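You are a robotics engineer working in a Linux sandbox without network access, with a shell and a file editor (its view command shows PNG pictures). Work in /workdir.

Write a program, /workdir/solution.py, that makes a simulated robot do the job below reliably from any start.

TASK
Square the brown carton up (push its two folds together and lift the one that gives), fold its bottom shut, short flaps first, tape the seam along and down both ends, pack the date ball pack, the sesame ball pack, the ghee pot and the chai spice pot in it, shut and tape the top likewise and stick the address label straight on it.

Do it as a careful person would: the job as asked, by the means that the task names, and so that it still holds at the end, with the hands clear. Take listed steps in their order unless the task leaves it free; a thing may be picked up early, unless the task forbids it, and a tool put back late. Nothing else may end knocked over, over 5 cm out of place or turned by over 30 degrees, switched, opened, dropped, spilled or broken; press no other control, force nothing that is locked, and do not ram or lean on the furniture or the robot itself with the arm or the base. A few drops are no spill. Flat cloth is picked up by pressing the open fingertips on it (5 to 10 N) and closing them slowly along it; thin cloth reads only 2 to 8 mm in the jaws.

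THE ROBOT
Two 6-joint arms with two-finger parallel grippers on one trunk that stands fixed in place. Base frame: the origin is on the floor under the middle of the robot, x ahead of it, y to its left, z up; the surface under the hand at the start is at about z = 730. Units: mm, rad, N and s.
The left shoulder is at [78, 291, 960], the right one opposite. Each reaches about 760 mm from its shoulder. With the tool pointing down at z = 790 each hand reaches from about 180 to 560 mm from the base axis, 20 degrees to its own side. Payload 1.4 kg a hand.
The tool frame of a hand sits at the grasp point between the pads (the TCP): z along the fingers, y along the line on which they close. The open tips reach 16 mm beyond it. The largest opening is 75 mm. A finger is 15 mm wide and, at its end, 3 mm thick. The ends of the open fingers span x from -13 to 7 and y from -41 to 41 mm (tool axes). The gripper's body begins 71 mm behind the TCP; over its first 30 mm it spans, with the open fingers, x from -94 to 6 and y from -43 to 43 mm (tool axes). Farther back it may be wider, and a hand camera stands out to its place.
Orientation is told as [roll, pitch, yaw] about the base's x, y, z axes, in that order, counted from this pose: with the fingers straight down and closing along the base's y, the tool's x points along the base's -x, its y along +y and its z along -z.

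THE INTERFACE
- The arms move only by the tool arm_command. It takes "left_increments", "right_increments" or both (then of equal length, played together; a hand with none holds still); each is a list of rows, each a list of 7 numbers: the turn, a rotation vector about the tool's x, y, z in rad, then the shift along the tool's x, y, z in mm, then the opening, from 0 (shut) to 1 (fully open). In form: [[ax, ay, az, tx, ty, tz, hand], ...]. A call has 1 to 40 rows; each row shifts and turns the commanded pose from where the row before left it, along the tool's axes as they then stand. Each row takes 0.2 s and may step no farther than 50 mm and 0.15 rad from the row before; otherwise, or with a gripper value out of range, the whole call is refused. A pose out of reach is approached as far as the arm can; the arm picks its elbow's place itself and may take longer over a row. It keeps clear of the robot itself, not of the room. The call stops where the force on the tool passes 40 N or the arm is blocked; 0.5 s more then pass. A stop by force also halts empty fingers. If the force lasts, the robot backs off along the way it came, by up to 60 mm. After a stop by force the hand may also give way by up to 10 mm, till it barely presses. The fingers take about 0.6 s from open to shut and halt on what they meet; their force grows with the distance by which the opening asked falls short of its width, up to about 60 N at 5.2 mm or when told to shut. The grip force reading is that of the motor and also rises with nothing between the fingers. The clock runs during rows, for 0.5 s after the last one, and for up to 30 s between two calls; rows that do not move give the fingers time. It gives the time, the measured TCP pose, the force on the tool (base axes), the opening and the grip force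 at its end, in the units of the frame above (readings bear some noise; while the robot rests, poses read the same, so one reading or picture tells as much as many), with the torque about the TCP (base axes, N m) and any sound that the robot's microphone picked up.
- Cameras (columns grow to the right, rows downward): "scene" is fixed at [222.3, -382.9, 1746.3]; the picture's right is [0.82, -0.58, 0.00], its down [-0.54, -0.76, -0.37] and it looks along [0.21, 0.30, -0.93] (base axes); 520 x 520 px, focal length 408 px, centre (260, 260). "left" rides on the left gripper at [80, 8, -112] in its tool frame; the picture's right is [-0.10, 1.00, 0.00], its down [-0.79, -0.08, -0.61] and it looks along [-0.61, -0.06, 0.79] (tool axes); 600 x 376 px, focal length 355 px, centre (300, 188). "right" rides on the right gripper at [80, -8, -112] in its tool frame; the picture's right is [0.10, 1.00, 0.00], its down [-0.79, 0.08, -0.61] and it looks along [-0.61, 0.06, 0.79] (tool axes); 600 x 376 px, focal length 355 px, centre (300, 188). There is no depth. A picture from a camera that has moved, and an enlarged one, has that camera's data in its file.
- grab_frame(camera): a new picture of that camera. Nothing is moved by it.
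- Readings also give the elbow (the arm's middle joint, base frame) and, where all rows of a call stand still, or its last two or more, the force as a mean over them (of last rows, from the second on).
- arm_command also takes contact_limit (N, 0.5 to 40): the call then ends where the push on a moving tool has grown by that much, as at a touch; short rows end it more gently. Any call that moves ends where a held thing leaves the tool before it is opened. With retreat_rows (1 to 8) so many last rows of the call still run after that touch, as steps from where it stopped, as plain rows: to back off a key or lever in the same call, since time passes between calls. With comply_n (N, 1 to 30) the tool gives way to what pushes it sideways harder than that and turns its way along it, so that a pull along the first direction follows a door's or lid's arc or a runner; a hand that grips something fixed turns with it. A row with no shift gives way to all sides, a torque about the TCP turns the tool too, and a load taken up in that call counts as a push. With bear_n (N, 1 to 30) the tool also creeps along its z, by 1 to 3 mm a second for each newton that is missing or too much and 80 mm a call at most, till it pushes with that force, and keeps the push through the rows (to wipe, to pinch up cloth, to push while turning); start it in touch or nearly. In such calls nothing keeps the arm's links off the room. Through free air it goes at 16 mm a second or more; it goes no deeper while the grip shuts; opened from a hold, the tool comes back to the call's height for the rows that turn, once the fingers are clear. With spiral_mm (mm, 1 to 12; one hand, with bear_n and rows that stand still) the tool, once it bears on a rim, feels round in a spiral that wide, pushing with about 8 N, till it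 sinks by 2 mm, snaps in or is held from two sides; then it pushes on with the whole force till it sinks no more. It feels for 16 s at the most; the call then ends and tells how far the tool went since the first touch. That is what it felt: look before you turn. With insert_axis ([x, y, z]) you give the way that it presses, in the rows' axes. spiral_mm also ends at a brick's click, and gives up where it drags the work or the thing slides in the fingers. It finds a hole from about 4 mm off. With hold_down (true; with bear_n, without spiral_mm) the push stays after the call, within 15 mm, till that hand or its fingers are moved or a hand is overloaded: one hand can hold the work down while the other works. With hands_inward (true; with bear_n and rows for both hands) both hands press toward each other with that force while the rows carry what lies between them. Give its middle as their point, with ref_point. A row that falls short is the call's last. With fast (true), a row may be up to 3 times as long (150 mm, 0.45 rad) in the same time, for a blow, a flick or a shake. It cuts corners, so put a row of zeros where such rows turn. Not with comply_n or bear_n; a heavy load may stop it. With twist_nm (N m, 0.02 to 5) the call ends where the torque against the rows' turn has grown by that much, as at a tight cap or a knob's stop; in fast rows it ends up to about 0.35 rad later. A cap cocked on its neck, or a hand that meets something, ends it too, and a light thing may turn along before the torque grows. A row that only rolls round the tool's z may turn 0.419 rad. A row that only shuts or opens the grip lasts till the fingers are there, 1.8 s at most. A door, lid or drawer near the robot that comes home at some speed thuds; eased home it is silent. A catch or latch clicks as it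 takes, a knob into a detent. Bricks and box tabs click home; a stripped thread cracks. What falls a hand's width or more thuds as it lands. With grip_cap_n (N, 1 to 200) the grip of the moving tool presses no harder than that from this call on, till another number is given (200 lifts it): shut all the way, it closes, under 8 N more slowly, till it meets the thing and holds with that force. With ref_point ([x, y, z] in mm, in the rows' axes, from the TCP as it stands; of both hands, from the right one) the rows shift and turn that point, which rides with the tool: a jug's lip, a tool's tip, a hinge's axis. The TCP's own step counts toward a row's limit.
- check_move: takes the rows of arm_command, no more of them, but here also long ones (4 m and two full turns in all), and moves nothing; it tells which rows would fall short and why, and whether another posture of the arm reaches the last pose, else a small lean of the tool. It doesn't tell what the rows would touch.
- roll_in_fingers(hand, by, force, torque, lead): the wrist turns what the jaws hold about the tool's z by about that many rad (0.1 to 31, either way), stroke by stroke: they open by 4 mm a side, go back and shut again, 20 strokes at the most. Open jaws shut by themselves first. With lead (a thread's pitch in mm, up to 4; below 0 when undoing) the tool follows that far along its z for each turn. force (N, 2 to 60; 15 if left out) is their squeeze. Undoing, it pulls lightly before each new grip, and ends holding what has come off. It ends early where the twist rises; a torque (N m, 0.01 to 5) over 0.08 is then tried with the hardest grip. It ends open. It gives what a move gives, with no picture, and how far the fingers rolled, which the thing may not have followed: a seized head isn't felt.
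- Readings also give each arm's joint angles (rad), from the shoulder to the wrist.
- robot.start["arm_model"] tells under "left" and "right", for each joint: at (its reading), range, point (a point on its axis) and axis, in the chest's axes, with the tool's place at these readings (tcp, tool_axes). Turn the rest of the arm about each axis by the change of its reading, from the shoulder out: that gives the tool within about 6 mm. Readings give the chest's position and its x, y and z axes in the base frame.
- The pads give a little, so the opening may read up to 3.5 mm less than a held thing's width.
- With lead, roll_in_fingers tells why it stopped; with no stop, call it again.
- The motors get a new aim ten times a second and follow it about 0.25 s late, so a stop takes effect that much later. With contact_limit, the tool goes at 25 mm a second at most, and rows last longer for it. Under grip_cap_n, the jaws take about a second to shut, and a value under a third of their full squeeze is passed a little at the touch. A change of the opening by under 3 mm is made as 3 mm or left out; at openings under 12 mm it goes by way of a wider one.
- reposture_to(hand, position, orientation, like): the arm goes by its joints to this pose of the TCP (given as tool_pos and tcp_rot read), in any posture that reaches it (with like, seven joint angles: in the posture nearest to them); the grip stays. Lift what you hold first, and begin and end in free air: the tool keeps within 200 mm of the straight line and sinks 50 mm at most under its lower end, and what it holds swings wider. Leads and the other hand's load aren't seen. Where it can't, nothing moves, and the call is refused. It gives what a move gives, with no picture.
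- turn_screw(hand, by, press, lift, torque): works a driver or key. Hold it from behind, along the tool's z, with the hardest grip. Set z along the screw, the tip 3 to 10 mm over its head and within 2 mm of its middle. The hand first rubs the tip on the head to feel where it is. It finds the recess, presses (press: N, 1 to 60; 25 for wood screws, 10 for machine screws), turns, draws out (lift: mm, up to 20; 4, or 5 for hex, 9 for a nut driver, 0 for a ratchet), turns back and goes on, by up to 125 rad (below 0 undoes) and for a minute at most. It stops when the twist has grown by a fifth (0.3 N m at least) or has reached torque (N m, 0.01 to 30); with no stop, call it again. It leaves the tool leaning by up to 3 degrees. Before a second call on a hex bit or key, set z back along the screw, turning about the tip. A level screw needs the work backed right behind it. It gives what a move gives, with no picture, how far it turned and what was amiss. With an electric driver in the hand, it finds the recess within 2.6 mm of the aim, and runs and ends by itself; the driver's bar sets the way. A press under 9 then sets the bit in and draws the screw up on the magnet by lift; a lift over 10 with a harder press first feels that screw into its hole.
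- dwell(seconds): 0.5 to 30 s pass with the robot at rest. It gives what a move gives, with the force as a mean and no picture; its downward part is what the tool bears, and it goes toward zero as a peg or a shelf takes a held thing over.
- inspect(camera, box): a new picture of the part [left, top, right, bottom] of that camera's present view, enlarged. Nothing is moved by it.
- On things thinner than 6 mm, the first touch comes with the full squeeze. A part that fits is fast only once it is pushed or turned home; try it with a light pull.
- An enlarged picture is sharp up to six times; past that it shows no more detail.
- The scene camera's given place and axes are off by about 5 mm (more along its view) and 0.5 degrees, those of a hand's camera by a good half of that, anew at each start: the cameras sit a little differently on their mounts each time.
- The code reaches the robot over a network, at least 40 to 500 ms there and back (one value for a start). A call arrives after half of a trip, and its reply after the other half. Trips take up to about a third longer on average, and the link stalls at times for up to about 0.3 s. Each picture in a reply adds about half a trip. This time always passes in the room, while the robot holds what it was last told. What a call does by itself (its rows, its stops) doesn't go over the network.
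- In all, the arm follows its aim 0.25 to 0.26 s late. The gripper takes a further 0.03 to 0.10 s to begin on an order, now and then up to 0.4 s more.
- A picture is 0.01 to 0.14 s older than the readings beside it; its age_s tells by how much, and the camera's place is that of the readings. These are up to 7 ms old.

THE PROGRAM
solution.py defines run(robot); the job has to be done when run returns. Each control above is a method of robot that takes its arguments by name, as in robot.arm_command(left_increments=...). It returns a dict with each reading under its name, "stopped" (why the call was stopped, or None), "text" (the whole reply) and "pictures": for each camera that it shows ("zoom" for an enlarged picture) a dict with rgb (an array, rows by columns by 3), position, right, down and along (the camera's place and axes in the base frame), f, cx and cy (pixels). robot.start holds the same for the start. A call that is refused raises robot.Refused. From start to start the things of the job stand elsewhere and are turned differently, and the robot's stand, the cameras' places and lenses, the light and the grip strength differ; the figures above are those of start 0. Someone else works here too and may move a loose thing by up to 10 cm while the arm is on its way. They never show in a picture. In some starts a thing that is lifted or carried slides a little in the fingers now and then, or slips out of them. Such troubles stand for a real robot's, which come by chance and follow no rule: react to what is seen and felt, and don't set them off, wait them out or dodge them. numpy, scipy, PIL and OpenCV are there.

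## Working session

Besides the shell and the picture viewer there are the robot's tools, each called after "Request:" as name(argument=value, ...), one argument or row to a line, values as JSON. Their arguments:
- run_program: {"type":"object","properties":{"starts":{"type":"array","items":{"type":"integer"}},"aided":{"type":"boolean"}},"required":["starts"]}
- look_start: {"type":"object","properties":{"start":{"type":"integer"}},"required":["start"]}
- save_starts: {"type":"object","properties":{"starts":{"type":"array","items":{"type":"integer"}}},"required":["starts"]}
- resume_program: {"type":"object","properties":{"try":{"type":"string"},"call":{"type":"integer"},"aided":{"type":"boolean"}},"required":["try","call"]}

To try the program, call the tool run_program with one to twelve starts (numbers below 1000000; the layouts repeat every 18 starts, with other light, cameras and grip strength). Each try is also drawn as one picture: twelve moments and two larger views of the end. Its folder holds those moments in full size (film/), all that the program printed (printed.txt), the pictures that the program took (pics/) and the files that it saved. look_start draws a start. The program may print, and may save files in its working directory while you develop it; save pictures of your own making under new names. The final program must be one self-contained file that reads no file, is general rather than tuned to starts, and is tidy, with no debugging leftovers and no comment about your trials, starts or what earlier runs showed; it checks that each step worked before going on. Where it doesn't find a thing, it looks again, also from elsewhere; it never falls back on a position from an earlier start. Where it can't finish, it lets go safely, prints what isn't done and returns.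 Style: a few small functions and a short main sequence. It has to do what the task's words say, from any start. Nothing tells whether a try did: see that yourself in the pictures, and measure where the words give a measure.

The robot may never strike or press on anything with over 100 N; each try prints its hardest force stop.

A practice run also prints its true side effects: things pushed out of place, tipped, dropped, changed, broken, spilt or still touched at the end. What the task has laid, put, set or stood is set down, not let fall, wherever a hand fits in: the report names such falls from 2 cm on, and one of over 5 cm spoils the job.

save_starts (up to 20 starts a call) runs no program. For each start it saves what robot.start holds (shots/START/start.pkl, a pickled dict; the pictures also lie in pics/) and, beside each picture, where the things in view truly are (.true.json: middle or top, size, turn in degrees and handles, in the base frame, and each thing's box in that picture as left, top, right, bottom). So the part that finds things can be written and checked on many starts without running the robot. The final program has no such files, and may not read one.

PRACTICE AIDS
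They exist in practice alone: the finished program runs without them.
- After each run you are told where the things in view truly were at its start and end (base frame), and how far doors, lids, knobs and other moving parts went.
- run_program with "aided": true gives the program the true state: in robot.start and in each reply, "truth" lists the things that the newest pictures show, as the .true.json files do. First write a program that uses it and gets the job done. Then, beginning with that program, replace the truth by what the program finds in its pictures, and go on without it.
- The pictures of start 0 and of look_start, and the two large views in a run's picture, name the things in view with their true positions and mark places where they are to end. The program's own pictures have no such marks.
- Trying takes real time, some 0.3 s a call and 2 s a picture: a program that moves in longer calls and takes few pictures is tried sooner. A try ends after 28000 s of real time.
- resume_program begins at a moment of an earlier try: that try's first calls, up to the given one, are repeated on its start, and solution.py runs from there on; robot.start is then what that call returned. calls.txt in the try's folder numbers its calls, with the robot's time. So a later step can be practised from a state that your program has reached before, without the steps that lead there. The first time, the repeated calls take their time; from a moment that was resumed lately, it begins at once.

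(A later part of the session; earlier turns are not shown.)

```bash
cd /workdir; for s in 4 5 12 15; do echo == $s; ls runs/095_start$s | head -50 | tr '\n' ' '; echo; tail -8 runs/095_start$s/log.txt | cut -c1-250; tail -5 runs/095_start$s/printed.txt | cut -c1-250; tail -3 runs/095_start$s/calls.txt | cut -c1-250; done
```

```text
== 4
calls.txt ck0.pkl ck1.pkl ck10.pkl ck11.pkl ck12.pkl ck13.pkl ck14.pkl ck15.pkl ck16.pkl ck17.pkl ck18.pkl ck2.pkl ck3.pkl ck4.pkl ck5.pkl ck6.pkl ck7.pkl ck8.pkl ck9.pkl film film.png fit107.jpg fit115.jpg fit161.jpg fit167.jpg fit188.jpg fit196.jpg fit207.jpg fit217.jpg fit254.jpg fit283.jpg fit3.jpg fit301.jpg fit303.jpg fit311.jpg fit357.jpg fit362.jpg fit4.jpg fit421.jpg fit423.jpg fit431.jpg fit442.jpg fit447.jpg fit460.jpg fit5.jpg fit560.jpg fit580.jpg fit582.jpg fit587.jpg 
  see 863 carton sure 2.3 [444 -92 782 134] moved [0 0 0 0]
  see 868 tape g sure 2.6 [ 404 -456  759   25] moved [2 1 0 0]
  see 881 carton sure 1.9 [443 -94 782 133] moved [ 0 -2  0  0]
  T 881  c[ 446 -101  782] d[-7  2  0] r[0 0 1] w87.5 up[89 98 53 47] dn[90 ? ? 90]
       date  [ 19  32 -26] y3 t0
       sesam [ 18 -33 -26] y2 t0
       ghee  [21 32 14] y45 t0
       chai  [ 39 -32  12] y2 t0
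910 1597.2 s arm_command
911 1599.8 s arm_command
912 1601.6 s arm_command
== 5
calls.txt ck0.pkl ck1.pkl ck10.pkl ck2.pkl ck3.pkl ck4.pkl ck5.pkl ck6.pkl ck7.pkl ck8.pkl ck9.pkl film film.png fit129.jpg fit135.jpg fit154.jpg fit162.jpg fit176.jpg fit186.jpg fit228.jpg fit259.jpg fit278.jpg fit280.jpg fit287.jpg fit3.jpg fit335.jpg fit340.jpg fit4.jpg fit406.jpg fit408.jpg fit413.jpg fit428.jpg fit5.jpg fit6.jpg fit70.jpg fit71.jpg fit72.jpg fit73.jpg fit74.jpg fit75.jpg fit76.jpg fit77.jpg fit78.jpg fit87.jpg log.txt pics printed.txt s0.png s1.png 
  T 340  c[ 450 -106  856] d[1 5 0] r[0 0 0] w87.4 up[60 96 -1 -1] dn[0 ? ? 1]
  see 406 carton sure 2.4 [ 452 -108  856  139] moved [-2 -6  0  0]
  flaps 1 {1: 48, -1: 48}
#9 fold the bottom shut @279 t848 cpu 21 m 0.13 s -4r[392 -75 914] g 22 
  see 408 carton sure 2.5 [ 452 -108  856  139] moved [0 0 0 0]
  see 413 tape g sure 1.8 [ 409 -482  759   25] moved [ 1 -2  0 -2]
  see 428 carton sure 1.9 [ 452 -108  856  139] moved [0 0 0 0]
  T 428  c[ 448 -113  856] d[1 6 0] r[0 0 0] w87.6 up[89 96 53 50] dn[0 ? ? ?]
461 942.8 s arm_command
462 945.4 s arm_command
463 947.4 s arm_command
== 12
calls.txt ck0.pkl ck1.pkl ck10.pkl ck2.pkl ck3.pkl ck4.pkl ck5.pkl ck6.pkl ck7.pkl ck8.pkl ck9.pkl film film.png fit131.jpg fit137.jpg fit158.jpg fit166.jpg fit179.jpg fit189.jpg fit233.jpg fit271.jpg fit290.jpg fit292.jpg fit299.jpg fit3.jpg fit346.jpg fit351.jpg fit4.jpg fit417.jpg fit419.jpg fit426.jpg fit439.jpg fit444.jpg fit457.jpg fit5.jpg fit6.jpg fit72.jpg fit73.jpg fit74.jpg fit75.jpg fit76.jpg fit77.jpg fit78.jpg fit79.jpg fit80.jpg fit89.jpg log.txt pics printed.txt 
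  see 419 carton sure 2.5 [ 446 -108  856  141] moved [0 0 0 0]
  see 426 carton sure 1.8 [ 448 -110  856  141] moved [ 2 -2  0  0]
  T 426  c[ 447 -116  856] d[-3  6  0] r[ 0  0 -1] w87.5 up[89 94 53 45] dn[0 -0 ? ?]
  see 439 carton sure 2.4 [453 -98 856 135] moved [ 0 -2  0  2]
  see 444 tape g sure 2.3 [ 455 -437  759   35] moved [ 2 -1  0 -1]
  see 457 carton sure 1.6 [453 -98 856 135] moved [0 1 0 0]
  T 457  c[ 453 -105  856] d[-6  5  0] r[ 0  0 -2] w87.4 up[89 94 53 45] dn[0 ? ? ?]
  !! 483 heard: snap, rip
489 899.6 s arm_command
490 902.2 s arm_command
491 904.0 s arm_command
== 15
calls.txt ck0.pkl ck1.pkl ck10.pkl ck2.pkl ck3.pkl ck4.pkl ck5.pkl ck6.pkl ck7.pkl ck8.pkl ck9.pkl film film.png fit103.jpg fit111.jpg fit158.jpg fit164.jpg fit184.jpg fit192.jpg fit204.jpg fit214.jpg fit250.jpg fit276.jpg fit296.jpg fit298.jpg fit3.jpg fit306.jpg fit353.jpg fit358.jpg fit4.jpg fit420.jpg fit422.jpg fit427.jpg fit440.jpg fit5.jpg fit6.jpg fit70.jpg fit71.jpg fit72.jpg fit73.jpg fit74.jpg fit75.jpg fit76.jpg fit77.jpg fit78.jpg fit84.jpg log.txt pics printed.txt 
  T 358  c[ 454 -107  856] d[ 1 -1  0] r[0 0 0] w87.4 up[62 92 -1 -1] dn[1 ? ? 1]
  see 420 carton sure 2.3 [ 451 -113  856  136] moved [-2 -4  0  0]
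  flaps 1 {1: 48, -1: 48}
#9 fold the bottom shut @297 t856 cpu 21 m 0.06 s -3r[393 -78 914] g 18 
  see 422 carton sure 2.2 [ 452 -113  856  136] moved [0 0 0 0]
  see 427 tape g sure 1.7 [ 441 -448  759   30] moved [ 2  0  0 -1]
  see 440 carton sure 1.4 [ 452 -113  856  137] moved [0 0 0 0]
  T 440  c[ 453 -110  856] d[ 1 -3  0] r[ 0  0 -1] w87.4 up[89 92 53 50] dn[1 ? ? ?]
475 947.1 s arm_command
476 949.6 s arm_command
477 951.5 s arm_command
```

```bash
cd /workdir; wc -c src/*.py; cat src/a_core.py
```

```text
 16940 src/a_core.py
  8524 src/b_see.py
  6351 src/c_things.py
  8252 src/d_bot.py
 11874 src/e_look.py
 11960 src/f_square.py
  7300 src/g_fold.py
  8135 src/h_gun.py
  4621 src/i_pack.py
  3728 src/j_label.py
  1936 src/k_main.py
 12102 src/z_dev.py
101723 total
"""Square up, tape, pack, seal and label a carton with two arms. Units: mm, N, degrees unless noted."""
import contextlib
import functools
import itertools
import re

import cv2
import numpy as np
from scipy.optimize import least_squares
from scipy.sparse.csgraph import dijkstra
from scipy.spatial.distance import cdist
from scipy.spatial.transform import Rotation


class Failed(Exception):
    """A step did not work out."""


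# ---------------------------------------------------------------- geometry

EX, EY, EZ = np.eye(3)
DOWN = np.diag([-1., 1., -1.])
norm = np.linalg.norm


def dot(a, b):
    return (a * b).sum(-1)


def unit(v):
    return v / norm(v, axis=-1, keepdims=True)


def rot(vector):
    return Rotation.from_rotvec(vector).as_matrix()


def rotvec(R):
    return Rotation.from_matrix(R).as_rotvec()


def Rx(angle):
    return rot(np.multiply.outer(np.radians(angle), EX))


def Ry(angle):
    return rot(np.multiply.outer(np.radians(angle), EY))


def Rz(angle):
    return rot(np.multiply.outer(np.radians(angle), EZ))


def arc(angle, a, b):
    """The direction that lies `angle` from a toward b."""
    return np.cos(np.radians(angle)) * a + np.sin(np.radians(angle)) * b


def heading(v):
    return np.degrees(np.arctan2(v[1], v[0]))


def frame(x, z):
    return np.column_stack([x, np.cross(z, x), z])


def grid(*values):
    """Every combination, as one array for each list of values."""
    return np.array(list(itertools.product(*values)), float).T


def box(centre, size, R=np.eye(3)):
    return np.array(centre, float), np.array(size, float) / 2, R


def camera_axes(picture):
    return np.column_stack([picture['right'], picture['down'], picture['along']])


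def gaps(balls, boxes, others=()):
    """Distance of each ball (x, y, z, radius) from the nearest box or other ball."""
    points = balls[..., :3].reshape(-1, 3).T.astype(np.float32)
    best = np.full(points.shape[1], 500, np.float32)
    for centre, half, R in boxes:
        out = abs(np.float32(R.T) @ points - np.float32(centre @ R)[:, None]) - np.float32(half)[:, None]
        best = np.minimum(best, np.sqrt((np.maximum(out, 0) ** 2).sum(0)) + np.minimum(out.max(0), 0))
    for some in np.array_split(np.float32(others).reshape(-1, 4), 8) if len(others) else ():
        squares = (points ** 2).sum(0) + (some[:, :3] ** 2).sum(1)[:, None] - 2 * some[:, :3] @ points
        best = np.minimum(best, (np.sqrt(abs(squares)) - some[:, 3:]).min(0, initial=500))
    return best.reshape(balls.shape[:-1]) - balls[..., 3]


# ---------------------------------------------------------------- arm model (joint angles in rad)

Q_LOW = np.array([-2.583, -1.535, .42, -1.535, .2, -2.059])
Q_HIGH = np.array([3.019, 2.059, 2.85, 1.535, 2.94, 2.059])
STIFFNESS = np.array([80, 80, 80, 10, 10, 10.])          # N m / rad of the joint servos
FRICTION = np.array([.4, .6, .6, .08, .05, .04])         # N m
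FLEX = np.radians([.04, .04, .02, .4, .7, .7])           # per N m, unseen by the encoders
BACKLASH = np.radians([0, 0, 0, .15, .15, 0])
MOST_TRIM = np.array([3, 4, 3, 1.2, 1.2, .6]) / STIFFNESS
TIP = np.array([-3, 0, 16.])


def shoulder(side):
    return np.array([60, 300 * side, 960.])


def chain(side, q):
    """Tool position and axes, and each joint's point and axis."""
    q0, q1, q2, q3, q4, q5 = np.degrees(np.moveaxis(q, -1, 0))[..., None]
    out = arc(-side * q0, EX, EY)
    across, up = np.cross(EZ, out), EZ + 0 * out
    fore, hand, swing = q1 + q2 - 90, q1 + q2 + q3 - 90, side * (q4 - 90)
    base = shoulder(side) + 0 * out
    elbow = base + 20 * out + 264 * arc(q1, up, out)
    wrist = elbow + 245 * arc(fore, out, -up) + 60 * arc(fore, up, out)
    ahead, above = arc(hand, out, -up), arc(hand, up, out)
    knuckle = wrist + 74 * ahead
    z = arc(swing, ahead, across)
    y = arc(-side * q5, arc(swing, across, -ahead), above)
    x = np.cross(y, z)
    return (knuckle + 166.3 * z + 44 * x, np.stack([x, y, z], -1),
            np.stack([base, base + 20 * out, elbow, wrist, knuckle, knuckle], -2),
            np.stack([-side * up, across, across, across, side * above, -side * z], -2))


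def solve(side, p, R):
    """Joint angles for tool poses."""
    x, z = R[..., 0], R[..., 2]
    knuckle = p - 166.3 * z - 44 * x - shoulder(side)
    out = unit(knuckle * [1, 1, 0])
    pitch = np.arctan2(-z[..., 2], dot(z, out))
    r, h = dot(knuckle, out) - 20 - 74 * np.cos(pitch), knuckle[..., 2] + 74 * np.sin(pitch)
    span = np.hypot(r, h)
    q1 = np.arctan2(r, h) - np.arccos(np.clip((264 ** 2 + span ** 2 - 245 ** 2 - 60 ** 2) / (528 * span), -1, 1))
    fore = np.arctan2(264 * np.cos(q1) - h, r - 264 * np.sin(q1)) + np.arctan2(60, 245)
    level = -arc(np.degrees(pitch)[..., None], EZ, out)
    return np.stack([-side * np.arctan2(out[..., 1], out[..., 0]), q1, fore - q1 + np.pi / 2, pitch - fore,
                     np.pi / 2 + side * np.arcsin(np.clip(dot(z, np.cross(EZ, out)), -1, 1)),
                     -side * np.arctan2(dot(np.cross(level, x), z), dot(level, x))], -1)


def torques(links, force, at):
    """Joint torques of a force that acts at a point of the tool."""
    p, R, points, axes = links
    return dot(np.cross((p + R @ at)[..., None, :] - points, np.asarray(force)[..., None, :]), axes) / 1000


def own_weight(links):
    _, R, points, axes = links
    middles = [*np.moveaxis(points[..., 1:, :] + points[..., [2, 3, 4, 5, 5], :], -2, 0) / 2]
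    middles[4] = middles[4] + 80 * R[..., 2]
    return sum(dot(np.cross(c[..., None, :] - points, -9.81e-3 * mass * EZ), axes) * (np.arange(6) <= k + 1)
               for k, (mass, c) in enumerate(zip((1.2, 1., .45, .4, .7), middles)))


def hand_balls(opening):
    """The gripper and its camera as balls in the tool frame."""
    finger = ((14, 2, -11), (6, 3, -19), (-4, 4, -28), (-16, 5, -39), (-30, 7, -52), (-46, 9, -72), (-60, 11, -94))
    return np.array([(x, s * (opening / 2 + r), z, r) for z, r, back in finger for s in (1, -1)
                     for x in np.linspace(5 - r, back + r, 2 - back // 36)]
                    + [(x, y, -85, 17) for x in (-80, -56, -32, -8) for y in (-29, 0, 29)]
                    + [(-44, 0, -120, 36), (-44, 0, -150, 36), (88, 0, -120, 22)]
                    + [(x, 0, -125, 9) for x in (5, 25, 45, 62)], float)


def link_balls(side, q):
    _, _, points, axes = chain(side, q)
    shares = ((1, .25), (1, .6), (2, 0), (2, .25), (2, .5), (2, .75), (3, 0), (3, .5), (4, 0))
    motor = points[..., 4, :] + 30 * side * axes[..., 4, :]
    centres = np.stack([(1 - k) * points[..., i, :] + k * points[..., i + 1, :] for i, k in shares] + [motor], -2)
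    return np.concatenate([centres, np.full(centres.shape[:-1] + (1,), 44.)], -1)


class Arm:
    """One arm. `goal` is the true pose wanted of its working `point`, which is to push with `force`."""

    def __init__(self, hand, reply):
        self.hand, self.side = hand, 1 if hand == 'left' else -1
        self.errors = np.zeros(17)                       # joint offsets, base shift and tilt, camera shift and turn
        self.point, self.grip = TIP, 1.
        self.empty()
        self.read(reply)
        self.restart()
        (p, R), picture = self.reading, reply['pictures'][hand]
        self.mount = (picture['position'] - p) @ R, R.T @ camera_axes(picture)

    def read(self, reply):
        self.q = np.delete(reply[self.hand + '_joint angles'], 2)
        self.reading = (np.array(reply[self.hand + '_tool_pos'], float),
                        Rotation.from_euler('xyz', reply[self.hand + '_tcp_rot']).as_matrix() @ DOWN)
        self.opening = reply[self.hand + '_opening']

    def restart(self):
        """Go on from where the arm stands, as the robot does after a stop."""
        self.command, self.force, self.trim = self.reading, np.zeros(3), np.zeros(6)
        self.goal = self.pose()

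    def hold(self, thing, at, turn):
        """Note that the TCP holds a thing at this point of it, with these axes."""
        balls = thing.balls()
        self.load, self.grasp = thing, (at, turn)
        self.held = np.column_stack([(balls[:, :3] - at) @ turn, balls[:, 3]])
        self.mass, self.centre = thing.mass, (thing.heavy - at) @ turn

    def empty(self):
        self.load, self.held, self.mass, self.centre = None, np.zeros((0, 4)), 0, np.zeros(3)

    def strain(self, links, force):
        return torques(links, -9.81 * self.mass * EZ, self.centre) - torques(links, force, self.point)

    def bend(self, q, force):
        links = chain(self.side, q)
        load = own_weight(links) + self.strain(links, force)
        return self.errors[:6] + FLEX * load + BACKLASH * np.tanh(load / .1)

    def tool(self, q=None):
        """The true tool pose at these joint readings."""
        q = self.q if q is None else q
        p, R = chain(self.side, q + self.bend(q, self.force))[:2]
        tilt, base = rot([*self.errors[9:11], 0]), shoulder(self.side)
        return (p - base) @ tilt.T + base + self.errors[6:9], tilt @ R

    def camera(self, tcp, R):
        return tcp + R @ (self.mount[0] + self.errors[11:14]), R @ rot(self.errors[14:]) @ self.mount[1]

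    def pose(self):
        p, R = self.tool()
        return p + R @ self.point, R

    def correct(self, bear=np.zeros(3)):
        """Trim the command by what the point misses of its goal, except the way it bears on something."""
        miss = self.goal[0] - self.pose()[0]
        rest = (miss @ bear) * bear
        trim = self.trim + .7 * (self.motors(self.goal[0] - rest, self.goal[1], self.force)[0] - self.q)
        self.trim = trim / max(1, abs(trim / MOST_TRIM).max())
        return norm(miss - rest)

    def use(self, point):
        """Work with another point of the tool."""
        p, R = self.goal
        self.goal, self.point = (p + R @ (np.array(point) - self.point), R), np.array(point, float)

    def motors(self, p, R, force):
        """Joint readings at a true pose of the working point, and the command that holds it there."""
        tilt, base = rot([*self.errors[9:11], 0]), shoulder(self.side)
        q = solve(self.side, (p - R @ self.point - base - self.errors[6:9]) @ tilt + base, tilt.T @ R)
        seen = q - self.bend(q, force)
        return seen, seen - self.strain(chain(self.side, q), force) / STIFFNESS

    def aim(self, p, R, force):
        command = self.motors(p, R, force)[1] + self.trim
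        return chain(self.side, np.clip(command, Q_LOW + .004, Q_HIGH - .004))[:2]

    def effort(self, *ways):
        """The servos' torques beyond the load, and those of a newton along each of these ways; in units of joint friction."""
        links = chain(self.side, self.q)
        torque = STIFFNESS * (solve(self.side, *self.command) - self.q) + self.strain(links, np.zeros(3))
        return np.column_stack([torque, *(torques(links, way, self.point) for way in ways)]) / FRICTION[:, None]

    def felt(self):
        """The force that the working point exerts."""
        effort = self.effort(EX, EY, EZ)
        return np.linalg.lstsq(effort[:, 1:], effort[:, 0], rcond=None)[0]

    def margin(self, p, R, force=np.zeros(3)):
        """How far (rad) poses are from the arm's limits."""
        both = np.stack(self.motors(p, R, force))
        knuckle = p - R @ (self.point + [44, 0, 166.3]) - shoulder(self.side)
        return np.minimum(np.minimum(both - Q_LOW, Q_HIGH - both).min((0, -1)), norm(knuckle[..., :2], axis=-1) / 200 - .6)

    def shape(self, grip=None):
        return np.vstack([hand_balls(75 * (self.grip if grip is None else grip)), self.held])

    def balls(self, p, R, grip=None):
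        """The arm with its load, at poses of the working point."""
        shape, tcp = self.shape(grip), p - R @ self.point
        hand = tcp[..., None, :] + shape[:, :3] @ np.swapaxes(R, -1, -2)
        hand = np.concatenate([hand, np.broadcast_to(shape[:, 3:], hand.shape[:-1] + (1,))], -1)
        return np.concatenate([hand, link_balls(self.side, solve(self.side, tcp, R))], -2)

    def room(self, p, R, force, grip=None):
        """The arm where it is, and where its command lies as it pushes; the robot guards the latter."""
        tcp, turn = chain(self.side, solve(self.side, p - R @ self.point, R) - np.subtract(*self.motors(p, R, force)))[:2]
        return np.concatenate([self.balls(p, R, grip), self.balls(tcp + turn @ self.point, turn, grip)], -2)

    def slack(self, R, p, boxes, force=np.zeros(3), others=(), grip=None, **_):
        """Clearance beyond a safety distance that shrinks to a touch at the working point."""
        reach = norm(self.shape(grip)[:, :3] - self.point, axis=1)
        wanted = np.append(np.clip(.2 * reach - 9, -9, 10), [15] * 10)
        slack = (gaps(self.balls(p, R, grip), boxes) - wanted).min(-1)
        return np.minimum(slack, gaps(self.room(p, R, force, grip), (), others).min(-1) - 22) if len(others) else slack


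# ---------------------------------------------------------------- planning

TURNS = np.array([Rz(way) @ Ry(-tilt) @ Rz(yaw - way) @ DOWN for tilt in range(0, 78, 7) for yaw in range(-180, 180, 15)
                  for way in np.linspace(0, 360, int(tilt * .55) + 1, endpoint=False)])


def risk(margin, slack):
    return 1000 * np.maximum(.02 - margin, 0) + 80 * np.maximum(.12 - margin, 0) + 3 * np.maximum(.3 - margin, 0) \
        + np.maximum(-slack, 0) + np.maximum(10 - slack, 0) / 10


def apart(A, B):
    """Angles (rad) between all rotations of two sets."""
    return np.arccos(np.clip((np.float32(A.reshape(-1, 9) @ B.reshape(-1, 9).T) - 1) / 2, -1, 1))


def orient(arm, ways, turns=TURNS, steady=3.):
    """Give each waypoint (p, force, grip, boxes, others) the tool axes that keep clear and within reach.

    A waypoint may bring its own `turns`, with a `p` and a `cost` for each, and the `axes` in which the tool
    is to stay steady. Returns the cost of the choice."""
    total, layers = None, []
    for way in ways:
        Rs, force = way.get('turns', turns), way.get('force', np.zeros(3))
        ps = np.broadcast_to(way['p'], (len(Rs), 3))
        margin, cost = arm.margin(ps, Rs, force), np.broadcast_to(way.get('cost', 0), len(Rs))
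        fit = np.argsort(-margin)[:max(20, (margin > .03).sum())]
        ps, Rs = ps[fit], Rs[fit]
        cost = cost[fit] + risk(margin[fit], arm.slack(**dict(way, p=ps, R=Rs)))
        cost = cost + norm(np.subtract(*arm.motors(ps, Rs, force)), axis=-1) * 3
        best = np.argsort(cost)[:900]
        ps, Rs, cost, links = ps[best], Rs[best], cost[best], None
        local = way.get('axes', np.eye(3)).T @ Rs
        if layers:
            turn = apart(local, before)
            swerve = cdist(ps - way['p'].reshape(-1, 3).mean(0), layers[-1][0] - middle) / 100
            steps = total + steady * (turn + 4 * turn ** 2 + swerve + 4 * swerve ** 2)
            links, cost = steps.argmin(1), cost + steps.min(1)
        total, middle, before = cost, way['p'].reshape(-1, 3).mean(0), local
        layers.append((ps, Rs, links))
    i = total.argmin()
    for way, (ps, Rs, links) in zip(ways[::-1], layers[::-1]):
        way['p'], way['R'], i = ps[i], Rs[i], None if links is None else links[i]
    return total.min()


def route(arm, p, R, boxes, others):
    """Waypoints to a pose, straight in joint space between detours that keep clear of everything."""
    poses = [arm.goal, (p, R)]
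    for at, turn in poses[:2]:
        back, home = -turn[:, 2], unit((shoulder(arm.side) - at) * [1, 1, 0])
        poses += [(at + d * v, turn) for d in (40, 90, 160) for v in (EZ, back, EZ + home, back + EZ)]
    poses += [(shoulder(arm.side) + Rz(way) @ [r, 0, z], Rz(way) @ Ry(-tilt) @ Rz(roll) @ DOWN)
              for way in range(-60, 61, 20) for r, z, tilt in ((330, 0, 20), (420, 130, 55)) for roll in (-70, 0, 70)]
    at, turn = map(np.array, zip(*poses))
    nodes = solve(arm.side, at - turn @ arm.point, turn)[(arm.margin(at, turn) > .03) | (np.arange(len(at)) < 2)]
    length = norm((nodes[:, None] - nodes) * [500, 400, 300, 250, 200, 130], axis=-1)
    cost, legs = length + 40, {}
    for _ in range(250):
        before, path = dijkstra(cost, indices=0, return_predecessors=True)[1], [1]
        while path[0]:
            path.insert(0, before[path[0]])
        unknown = [leg for leg in zip(path, path[1:]) if leg not in legs]
        for i, j in unknown:
            tcp, turn = chain(arm.side, np.linspace(nodes[i], nodes[j], int(length[i, j] / 14) + 2)[1:])[:2]
            at = tcp + turn @ arm.point
            balls = arm.balls(at, turn)
            gap = np.minimum(gaps(balls, boxes).min(-1), gaps(balls, (), others).min(-1))
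            cost[i, j] += (np.maximum(28 - gap, 0) ** 2 / 6 + 300 * np.maximum(5 - gap, 0)
                           + 3000 * np.maximum(-arm.margin(at, turn), 0)).sum()
            legs[i, j] = [dict(p=a, R=b) for a, b in zip(at[::-3], turn[::-3])][::-1]
        if not unknown:
            break
    return [way for leg in zip(path, path[1:]) for way in legs[leg]]
```

```bash
cd /workdir; cat src/d_bot.py src/h_gun.py
```

```text
# ---------------------------------------------------------------- motion

class Bot:
    """Both arms, the cameras, and what is known of the room."""

    def __init__(self, robot):
        self.robot, self.scene, self.scene_error = robot, robot.start['pictures']['scene'], np.zeros(6)
        self.arms = self.left, self.right = Arm('left', robot.start), Arm('right', robot.start)
        self.room = {'table': box((500, 0, TABLE - 100), (900, 2000, 200)), 'stand': box((0, 0, 790), (320, 920, 200)),
                     'wall': box((500, 640, 1000), (1500, 200, 1000))}
        self.gains = {camera: white_balance(picture) for camera, picture in robot.start['pictures'].items()}
        self.things, self.heard, self.tries = {}, [], 0

    @property
    def carton(self):
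        return self.things['carton']

    def boxes(self, *but):
        return [b for name, b in self.room.items() if name not in but] \
            + [b for name, thing in self.things.items() if name not in but for b in thing.boxes()]

    def other(self, arm):
        other = self.right if arm is self.left else self.left
        return other.room(*other.goal, other.force)

    def move(self, plans, step=25, **options):
        """Play waypoints (p, R, force, grip; what is left out stays) on one or both arms. False if stopped."""
        rows = {arm: [] for arm in plans}
        if not plans:
            return True
        for ways in zip(*plans.values()):
            ends = [(way.get('p', arm.goal[0]), way.get('R', arm.goal[1]), way.get('force', arm.force) * np.ones(3))
                    for arm, way in zip(plans, ways)]
            count = max(row_count(arm, end, step) for arm, end in zip(plans, ends))
            for arm, way, end in zip(plans, ways, ends):
                arm.grip = way.get('grip', arm.grip)
                rows[arm] += make_rows(arm, end, count)
            for arm in plans:
                rows[arm] += [[0] * 6 + [arm.grip]] * (max(map(len, rows.values())) - len(rows[arm]))
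        for i in range(0, len(rows[arm]), 40):
            try:
                reply = self.robot.arm_command(**{arm.hand + '_increments': rows[arm][i:i + 40] for arm in plans}, **options)
            except self.robot.Refused as refusal:
                for arm in plans:
                    arm.restart()
                raise Failed(refusal)
            if not self.heed(reply, plans):
                return False
        return True

    def heed(self, reply, moved):
        """Take in a reply. A stop resets the commands of both arms, so one that only held still takes its load up again."""
        self.heard += re.findall(r'\b(rip|snap)\b', reply['text'])
        short = reply['stopped'] or 'out of reach' in reply['text']
        for arm in self.arms:
            arm.read(reply)
            if short and arm in moved:
                arm.restart()
            elif reply['stopped']:
                arm.command = arm.reading
        for arm in self.arms:
            if arm.load and (arm.opening < 10 or arm in moved and 'left the tool' in reply['text']):
                raise Failed(f'the {self.note_release(arm).name} has slipped from the fingers')
            if arm.load and reply['stopped'] and arm not in moved:
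                self.go(arm)
        return not short

    def note_release(self, arm):
        """What the hand held now lies under it."""
        thing, (at, turn), (tcp, R) = arm.load, arm.grasp, arm.tool()
        axes = R @ turn.T
        thing.pose = np.r_[(tcp - axes @ at)[:2], thing.pose[2], heading(axes[:, 0])]
        self.things[thing.name] = thing
        arm.empty()
        return thing

    def go(self, arm, step=25, **way):
        return self.move({arm: [way]}, step)

    def jaws(self, arm, opening, force=200):
        """Open or shut, and wait till the fingers stand still."""
        for _ in range(6):
            before = arm.opening
            self.move({arm: [dict(grip=opening / 75), {}]}, grip_cap_n=force)
            if abs(arm.opening - before) < .6:
                break

    def settle(self, *arms, times=2):
        """Work off what the soft joints lag behind their goal."""
        for _ in range(times):
            for arm in arms:
                arm.correct()
            self.move({arm: [{}] for arm in arms})

    def follow(self, plans, within=3.5, step=8):
        """Go through waypoints one at a time, making up for the load."""
        for ways in zip(*plans.values()):
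            for _ in range(4):
                moved = self.move({arm: [way] for arm, way in zip(plans, ways)}, step)
                lag = max([arm.correct(way.get('bear', np.zeros(3))) for arm, way in zip(plans, ways)]) if moved else np.inf
                if lag < within:
                    break
            if lag > 28:
                raise Failed('a hand is held up')

    def relax(self, *arms):
        for arm in arms:
            arm.trim = np.zeros(6)
        self.move({arm: [dict(force=0)] for arm in arms}, 12)

    def travel(self, arm, p, R, grip=None):
        """Go through free air, around everything known."""
        arm.trim, arm.force = np.zeros(6), np.zeros(3)
        arm.grip = arm.grip if grip is None else grip
        for berth in (25, 60, 100):
            if self.move({arm: route(arm, p, R, self.boxes(), self.other(arm) + [0, 0, 0, berth])}, 40):
                return
        raise Failed(f'the {arm.hand} arm is held up')

    def start(self, plans):
        """Bring each arm to the first of its waypoints."""
        for arm, (way, *_) in plans.items():
            self.travel(arm, way['p'], way['R'], way.get('grip'))
        self.settle(*plans)

    def park(self, *arms):
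        """Swing outward, clear of the table and of the scene camera's view."""
        for arm in arms or self.arms:
            arm.use(TIP)
            turn = Rz(25 if arm.side > 0 else -112)
            p = shoulder(arm.side) + turn @ [245, 0, 10]
            if norm(p - arm.goal[0]) > 10:
                self.travel(arm, p, turn @ DOWN)

    def scene_camera(self, picture):
        return picture['position'] + self.scene_error[:3], rot(self.scene_error[3:]) @ camera_axes(picture)

    def balls(self):
        return np.vstack([arm.balls(*arm.pose(), arm.opening / 75) for arm in self.arms])

    def hand_view(self, arm):
        picture = self.robot.grab_frame(camera=arm.hand)['pictures'][arm.hand]
        return View(picture, *arm.camera(*arm.tool()), self.gains[arm.hand], self.balls())

    def scene_view(self, points, around=0, covered=()):
        """The part of the scene camera's view that holds these points and so many mm around them."""
        whole = View(self.scene, *self.scene_camera(self.scene))
        pixels, size = whole.project(points), len(whole.free)
        side = np.clip(np.ptp(pixels, axis=0).max() + 2 * around * whole.scale(points.mean(0)), size / 6, size)
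        corner = np.clip((pixels.min(0) + pixels.max(0) - side) / 2, 0, size - side)
        picture = self.robot.inspect(camera='scene', box=np.int32([*corner, *(corner + side)]).tolist())['pictures']['zoom']
        return View(picture, *self.scene_camera(picture), self.gains['scene'], self.balls(), covered)


def row_count(arm, end, step):
    p, R = arm.aim(*end)
    return int(max(norm(p - arm.command[0]) / step, norm(end[0] - arm.goal[0]) / step,
                   norm(rotvec(arm.command[1].T @ R)) / .12)) + 1


def make_rows(arm, end, count):
    """Increments that take the arm evenly from its goal and force to new ones."""
    (p0, R0), f0, (p1, R1, f1) = arm.goal, arm.force, end
    aim = arm.aim(p0, R0, f0)
    shift, turn, rows = arm.command[0] - aim[0], rotvec(arm.command[1] @ aim[1].T), []
    for k in np.arange(1, count + 1) / count:
        p, R = arm.aim(p0 + k * (p1 - p0), R0 @ rot(k * rotvec(R0.T @ R1)), f0 + k * (f1 - f0))
        p, R = p + (1 - k) * shift, rot((1 - k) * turn) @ R
        last, axes = arm.command
        parts = int(max(norm(p - last) / 48, norm(rotvec(axes.T @ R)) / .145)) + 1
        part = rotvec(axes.T @ R) / parts
        rows += [[*part, *(axes @ rot(i * part)).T @ (p - last) / parts, arm.grip] for i in range(parts)]
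        arm.command = p, R
    arm.goal, arm.force = (p1, R1), f1
    return np.array(rows).tolist()


# ---------------------------------------------------------------- picking and placing

def grasp(bot, arm, thing, at, turn, width, force=200):
    """Shut the fingers on a thing and lift it."""
    bot.jaws(arm, 0, force)
    if abs(arm.opening - width) > 5:
        bot.jaws(arm, width + 25)
        raise Failed(f'the {thing.name} is not in the fingers')
    del bot.things[thing.name]
    arm.hold(thing, at, turn)
    arm.taken, arm.force, arm.trim = arm.goal, -9.81 * thing.mass * EZ, np.zeros(6)
    bot.go(arm, 10, p=arm.taken[0] + 30 * EZ, force=0)
    bot.go(arm, 20, p=arm.taken[0] + 85 * EZ)


def set_down(bot, arm, p, R):
    """Set what the hand holds on the table, with the TCP at this pose."""
    arm.use(np.zeros(3))
    bot.travel(arm, p + 70 * EZ, R)
    bot.follow({arm: [dict(p=p + 12 * EZ)]}, 1.5, 12)
    bot.go(arm, 4, p=p - 2 * EZ)
    bot.note_release(arm)
    bot.go(arm, 4)
    bot.jaws(arm, min(arm.opening + 30, 75))
    bot.go(arm, 15, p=p + 80 * EZ)


BUTT, ROLL, ROLLER = np.array([[-143, -16.5, 0], [35.5, 8.5, 0], [141.5, -50.5, 0]])
FOREHAND = np.array([-52, -16.5, -2]), Ry(-45) @ DOWN
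BACKHAND = np.array([-44, -16.5, -2]), Ry(-14) @ Rz(180) @ DOWN


def pick_gun(bot, at, turn):
    right, gun = bot.right, bot.things['tape gun']
    right.use(np.zeros(3))
    ways = approach(bot, gun, lambda: {right: [dict(p=gun.centre + gun.axes @ at + h * EZ, R=gun.axes @ turn, grip=55 / 75)
                                               for h in (75, 25, 0)]})[right]
    bot.follow({right: ways[1:]}, 1.5, 12)
    grasp(bot, right, gun, at, turn, 21.5)


def move_gun(bot, pose):
    (at, turn), gun = FOREHAND, bot.things['tape gun']
    pick_gun(bot, at, turn)
    set_down(bot, bot.right, pose[:3] + Rz(pose[3]) @ at, Rz(pose[3]) @ turn)
    miss = locate(bot, gun, arms=[bot.right]).pose - pose
    if norm(miss[:3]) > 25 or np.cos(np.radians(miss[3])) < .98:
        raise Failed('the tape gun does not lie as it was put')


def clear_gun(bot):
    """Make room for the right hand beside the flat carton."""
    gun = bot.things['tape gun']
    lack = 72 - gaps(np.append(gun.centre + gun.axes @ ROLL, 55), bot.carton.boxes())
    if lack > 14:
        move_gun(bot, gun.pose - lack * np.append(bot.carton.axes[:, 1], 0))


def turn_gun(bot):
    """The wrist cannot take the gun backhand as it lies; lay it anew where it can."""
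    right, gun = bot.right, bot.things['tape gun']
    right.use(np.zeros(3))
    dx, dy, yaw = grid(range(-80, 21, 20), range(-20, 131, 20), range(20, 90, 5))
    axes = Rz(yaw)
    centres = gun.centre + gun.axes @ ROLL + np.column_stack([dx, dy, 0 * dx]) - axes @ ROLL
    cost = np.hypot(dx, dy) / 150 + yaw / 100
    for at, turn in (FOREHAND, BACKHAND):
        right.hold(gun, at, turn)
        for h in (0, 90):
            p, R = centres + axes @ at + h * EZ, axes @ turn
            cost += risk(right.margin(p, R), right.slack(R, p, bot.boxes(gun.name, 'table')) - 25 - 50 * (h == 0))
    right.empty()
    move_gun(bot, np.append(centres[cost.argmin()], yaw[cost.argmin()]))


# ---------------------------------------------------------------- taping

LEG = 48
TAPE_IN = ((-160, -LEG, 184), (-134, -LEG, 184), (-126, -LEG, 184, (2, 0)), *((-126, z, 184, (5, 0)) for z in (-LEG, -28, -8)),
           (-126, 6, 182, (.5, 0)), (-122, 18, 178), (-102, 17, 172), (-102, 12, 172, (0, -2)),
           *((x, 12, 170, (0, -8)) for x in (-102, -75, -45, -20)))
TAPE_OUT = (*((x, 12, 165 - x / 4, (0, -7)) for x in (10, 40, 70, 102)), (104, 12, 140, (0, -1)), (118, 16, 136), (132, 10, 130),
            (132, -8, 126), (126, -8, 124, (-2, 0)), *((126, z, 124, (-4.5, 0)) for z in (-8, -28, -LEG)),
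            (126, -LEG, 124, (-1, 0)), (140, -LEG, 124))
TAPE_OFF = (165, 5 - LEG, 128), (195, 20 - LEG, 132), (220, 45 - LEG, 136)


def gun_way(centre, axes, x, z, pitch, push=(0, 0)):
    """The roller's axle over the seam: x from the carton's middle, z from its top; the push along both."""
    force = axes @ [push[0], 0, push[1]]
    return dict(p=centre + axes @ [x, 0, HALF_HEIGHT + z], R=axes @ frame(arc(pitch, EZ, -EX), EY) @ BACKHAND[1],
                force=force, bear=force / max(norm(push), 1e-9))


def choose_spots(bot):
    """The station, where the gun gets round the carton, and the bay, where the left hand gets into it; if possible the same."""
    right = bot.right
    right.hold(bot.things['tape gun'], *BACKHAND)
    right.use((ROLLER - BACKHAND[0]) @ BACKHAND[1])

    def askew(centres, yaw):
        return yaw - heading((shoulder(1) - centres).T) - 3

    def cost(centres, yaw):
        total = 2 * np.minimum(askew(centres, yaw), 0) ** 2 + abs(yaw - 130)
        for stop, z in itertools.product((TAPE_IN[0], TAPE_IN[3], TAPE_IN[10], TAPE_OUT[3], TAPE_OUT[11]), (52, 126)):
            way = gun_way(centres + z * EZ, Rz(yaw), *stop)
            total += 15 * risk(right.margin(way['p'], way['R'], way['force']),
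                               right.slack(way['R'], way['p'], bot.boxes('carton', 'tape gun', 'table')))
        return total
    bot.station = bot.bay = best_spot(bot, (114, 79), range(120, 143, 2), cost)
    right.empty()
    if norm(bot.station[:2] - shoulder(1)[:2]) > 600:
        bot.bay = best_spot(bot, (114, 79), range(110, 143, 2), lambda centres, yaw: askew(centres, yaw) ** 2, nearest=330)


def bearable(arm, way):
    """Less force where a joint would give so far that the robot takes the arm for blocked."""
    give = abs(np.subtract(*arm.motors(way['p'], way['R'], way['force']))).max()
    return dict(way, force=way['force'] * .2 / max(give, .2))


def hold_flaps(bot, others):
    """Press both long flaps shut with the left hand's open fingers."""
    carton, left = bot.carton, bot.left
    left.use(TIP)
    ways = [dict(p=carton.at(60, 0, HALF_HEIGHT + h), force=-f * EZ, bear=EZ * (f > 0), grip=g / 75, boxes=bot.boxes('carton'), others=others)
            for h, f, g in ((70, 0, 75), (40, 1, 75), (25, 6, 66), (12, 10, 50), (5, 13, 36))]
    orient(left, ways, straddle(carton, -1, range(20, 70, 5)), 50)
    return {left: [bearable(left, way) for way in ways]}


def press_top(bot, others):
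    """Hold the carton down with the left hand's shut fingers, beside the seam."""
    carton, left = bot.carton, bot.left
    x, y, k = grid((-10, 25, 60, 90), (-63,), range(len(TURNS)))
    way = dict(p=carton.centre + np.column_stack([x, y, HALF_HEIGHT + 2 + 0 * x]) @ carton.axes.T, turns=TURNS[k.astype(int)],
               force=-13 * EZ, bear=EZ, grip=0, boxes=bot.boxes(), others=others)
    way['cost'] = risk(left.margin(way['p'] + 25 * EZ, way['turns']), 10) + 3 * (1 + way['turns'][:, 2, 2])
    orient(left, [way])
    bot.travel(left, way['p'] + 25 * EZ, way['R'], 0)
    bot.follow({left: [dict(p=way['p'] + 8 * EZ)]})
    bot.follow({left: [dict(way, force=-6 * EZ), bearable(left, way)]}, 10)


def tape_seam(bot):
    """Up the right end, along the seam and down the left end; then draw the gun off, which cuts the tape."""
    bring(bot, bot.station)
    carton, (left, right) = bot.carton, bot.arms
    pick_gun(bot, *BACKHAND)
    right.use((ROLLER - right.grasp[0]) @ right.grasp[1])

    def ways(stops):
        return [gun_way(carton.centre, carton.axes, *stop) for stop in stops]

    def swept(stops):
        return np.vstack([balls for way in ways(stops) for balls in (
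            right.room(way['p'], way['R'], way['force']), [*(way['p'] + way['R'] @ BACKHAND[1].T @ (BUTT - ROLLER)), 45])])
    bot.follow({left: approach(bot, carton, lambda: hold_flaps(bot, swept(TAPE_IN[-2:])))[left][1:]})
    carton.angles.update({(1, kind, side): 90 for kind in (SHORT, LONG) for side in (1, -1)})
    bot.start({right: ways(TAPE_IN)})
    bot.follow({right: ways(TAPE_IN)}, 3, 5)
    back_off(bot, left, by=80)
    press_top(bot, swept(TAPE_OUT[1::2]))
    bot.follow({right: ways(TAPE_OUT)}, 3, 5)
    back_off(bot, left)
    bot.park(left)
    bot.follow({right: ways(TAPE_OFF)}, 5)
    set_down(bot, right, *right.taken)
    bot.park(right)
    if bot.heard.count('rip') < 16 or 'snap' not in bot.heard:
        raise Failed('the tape was not heard to run all the way')
```

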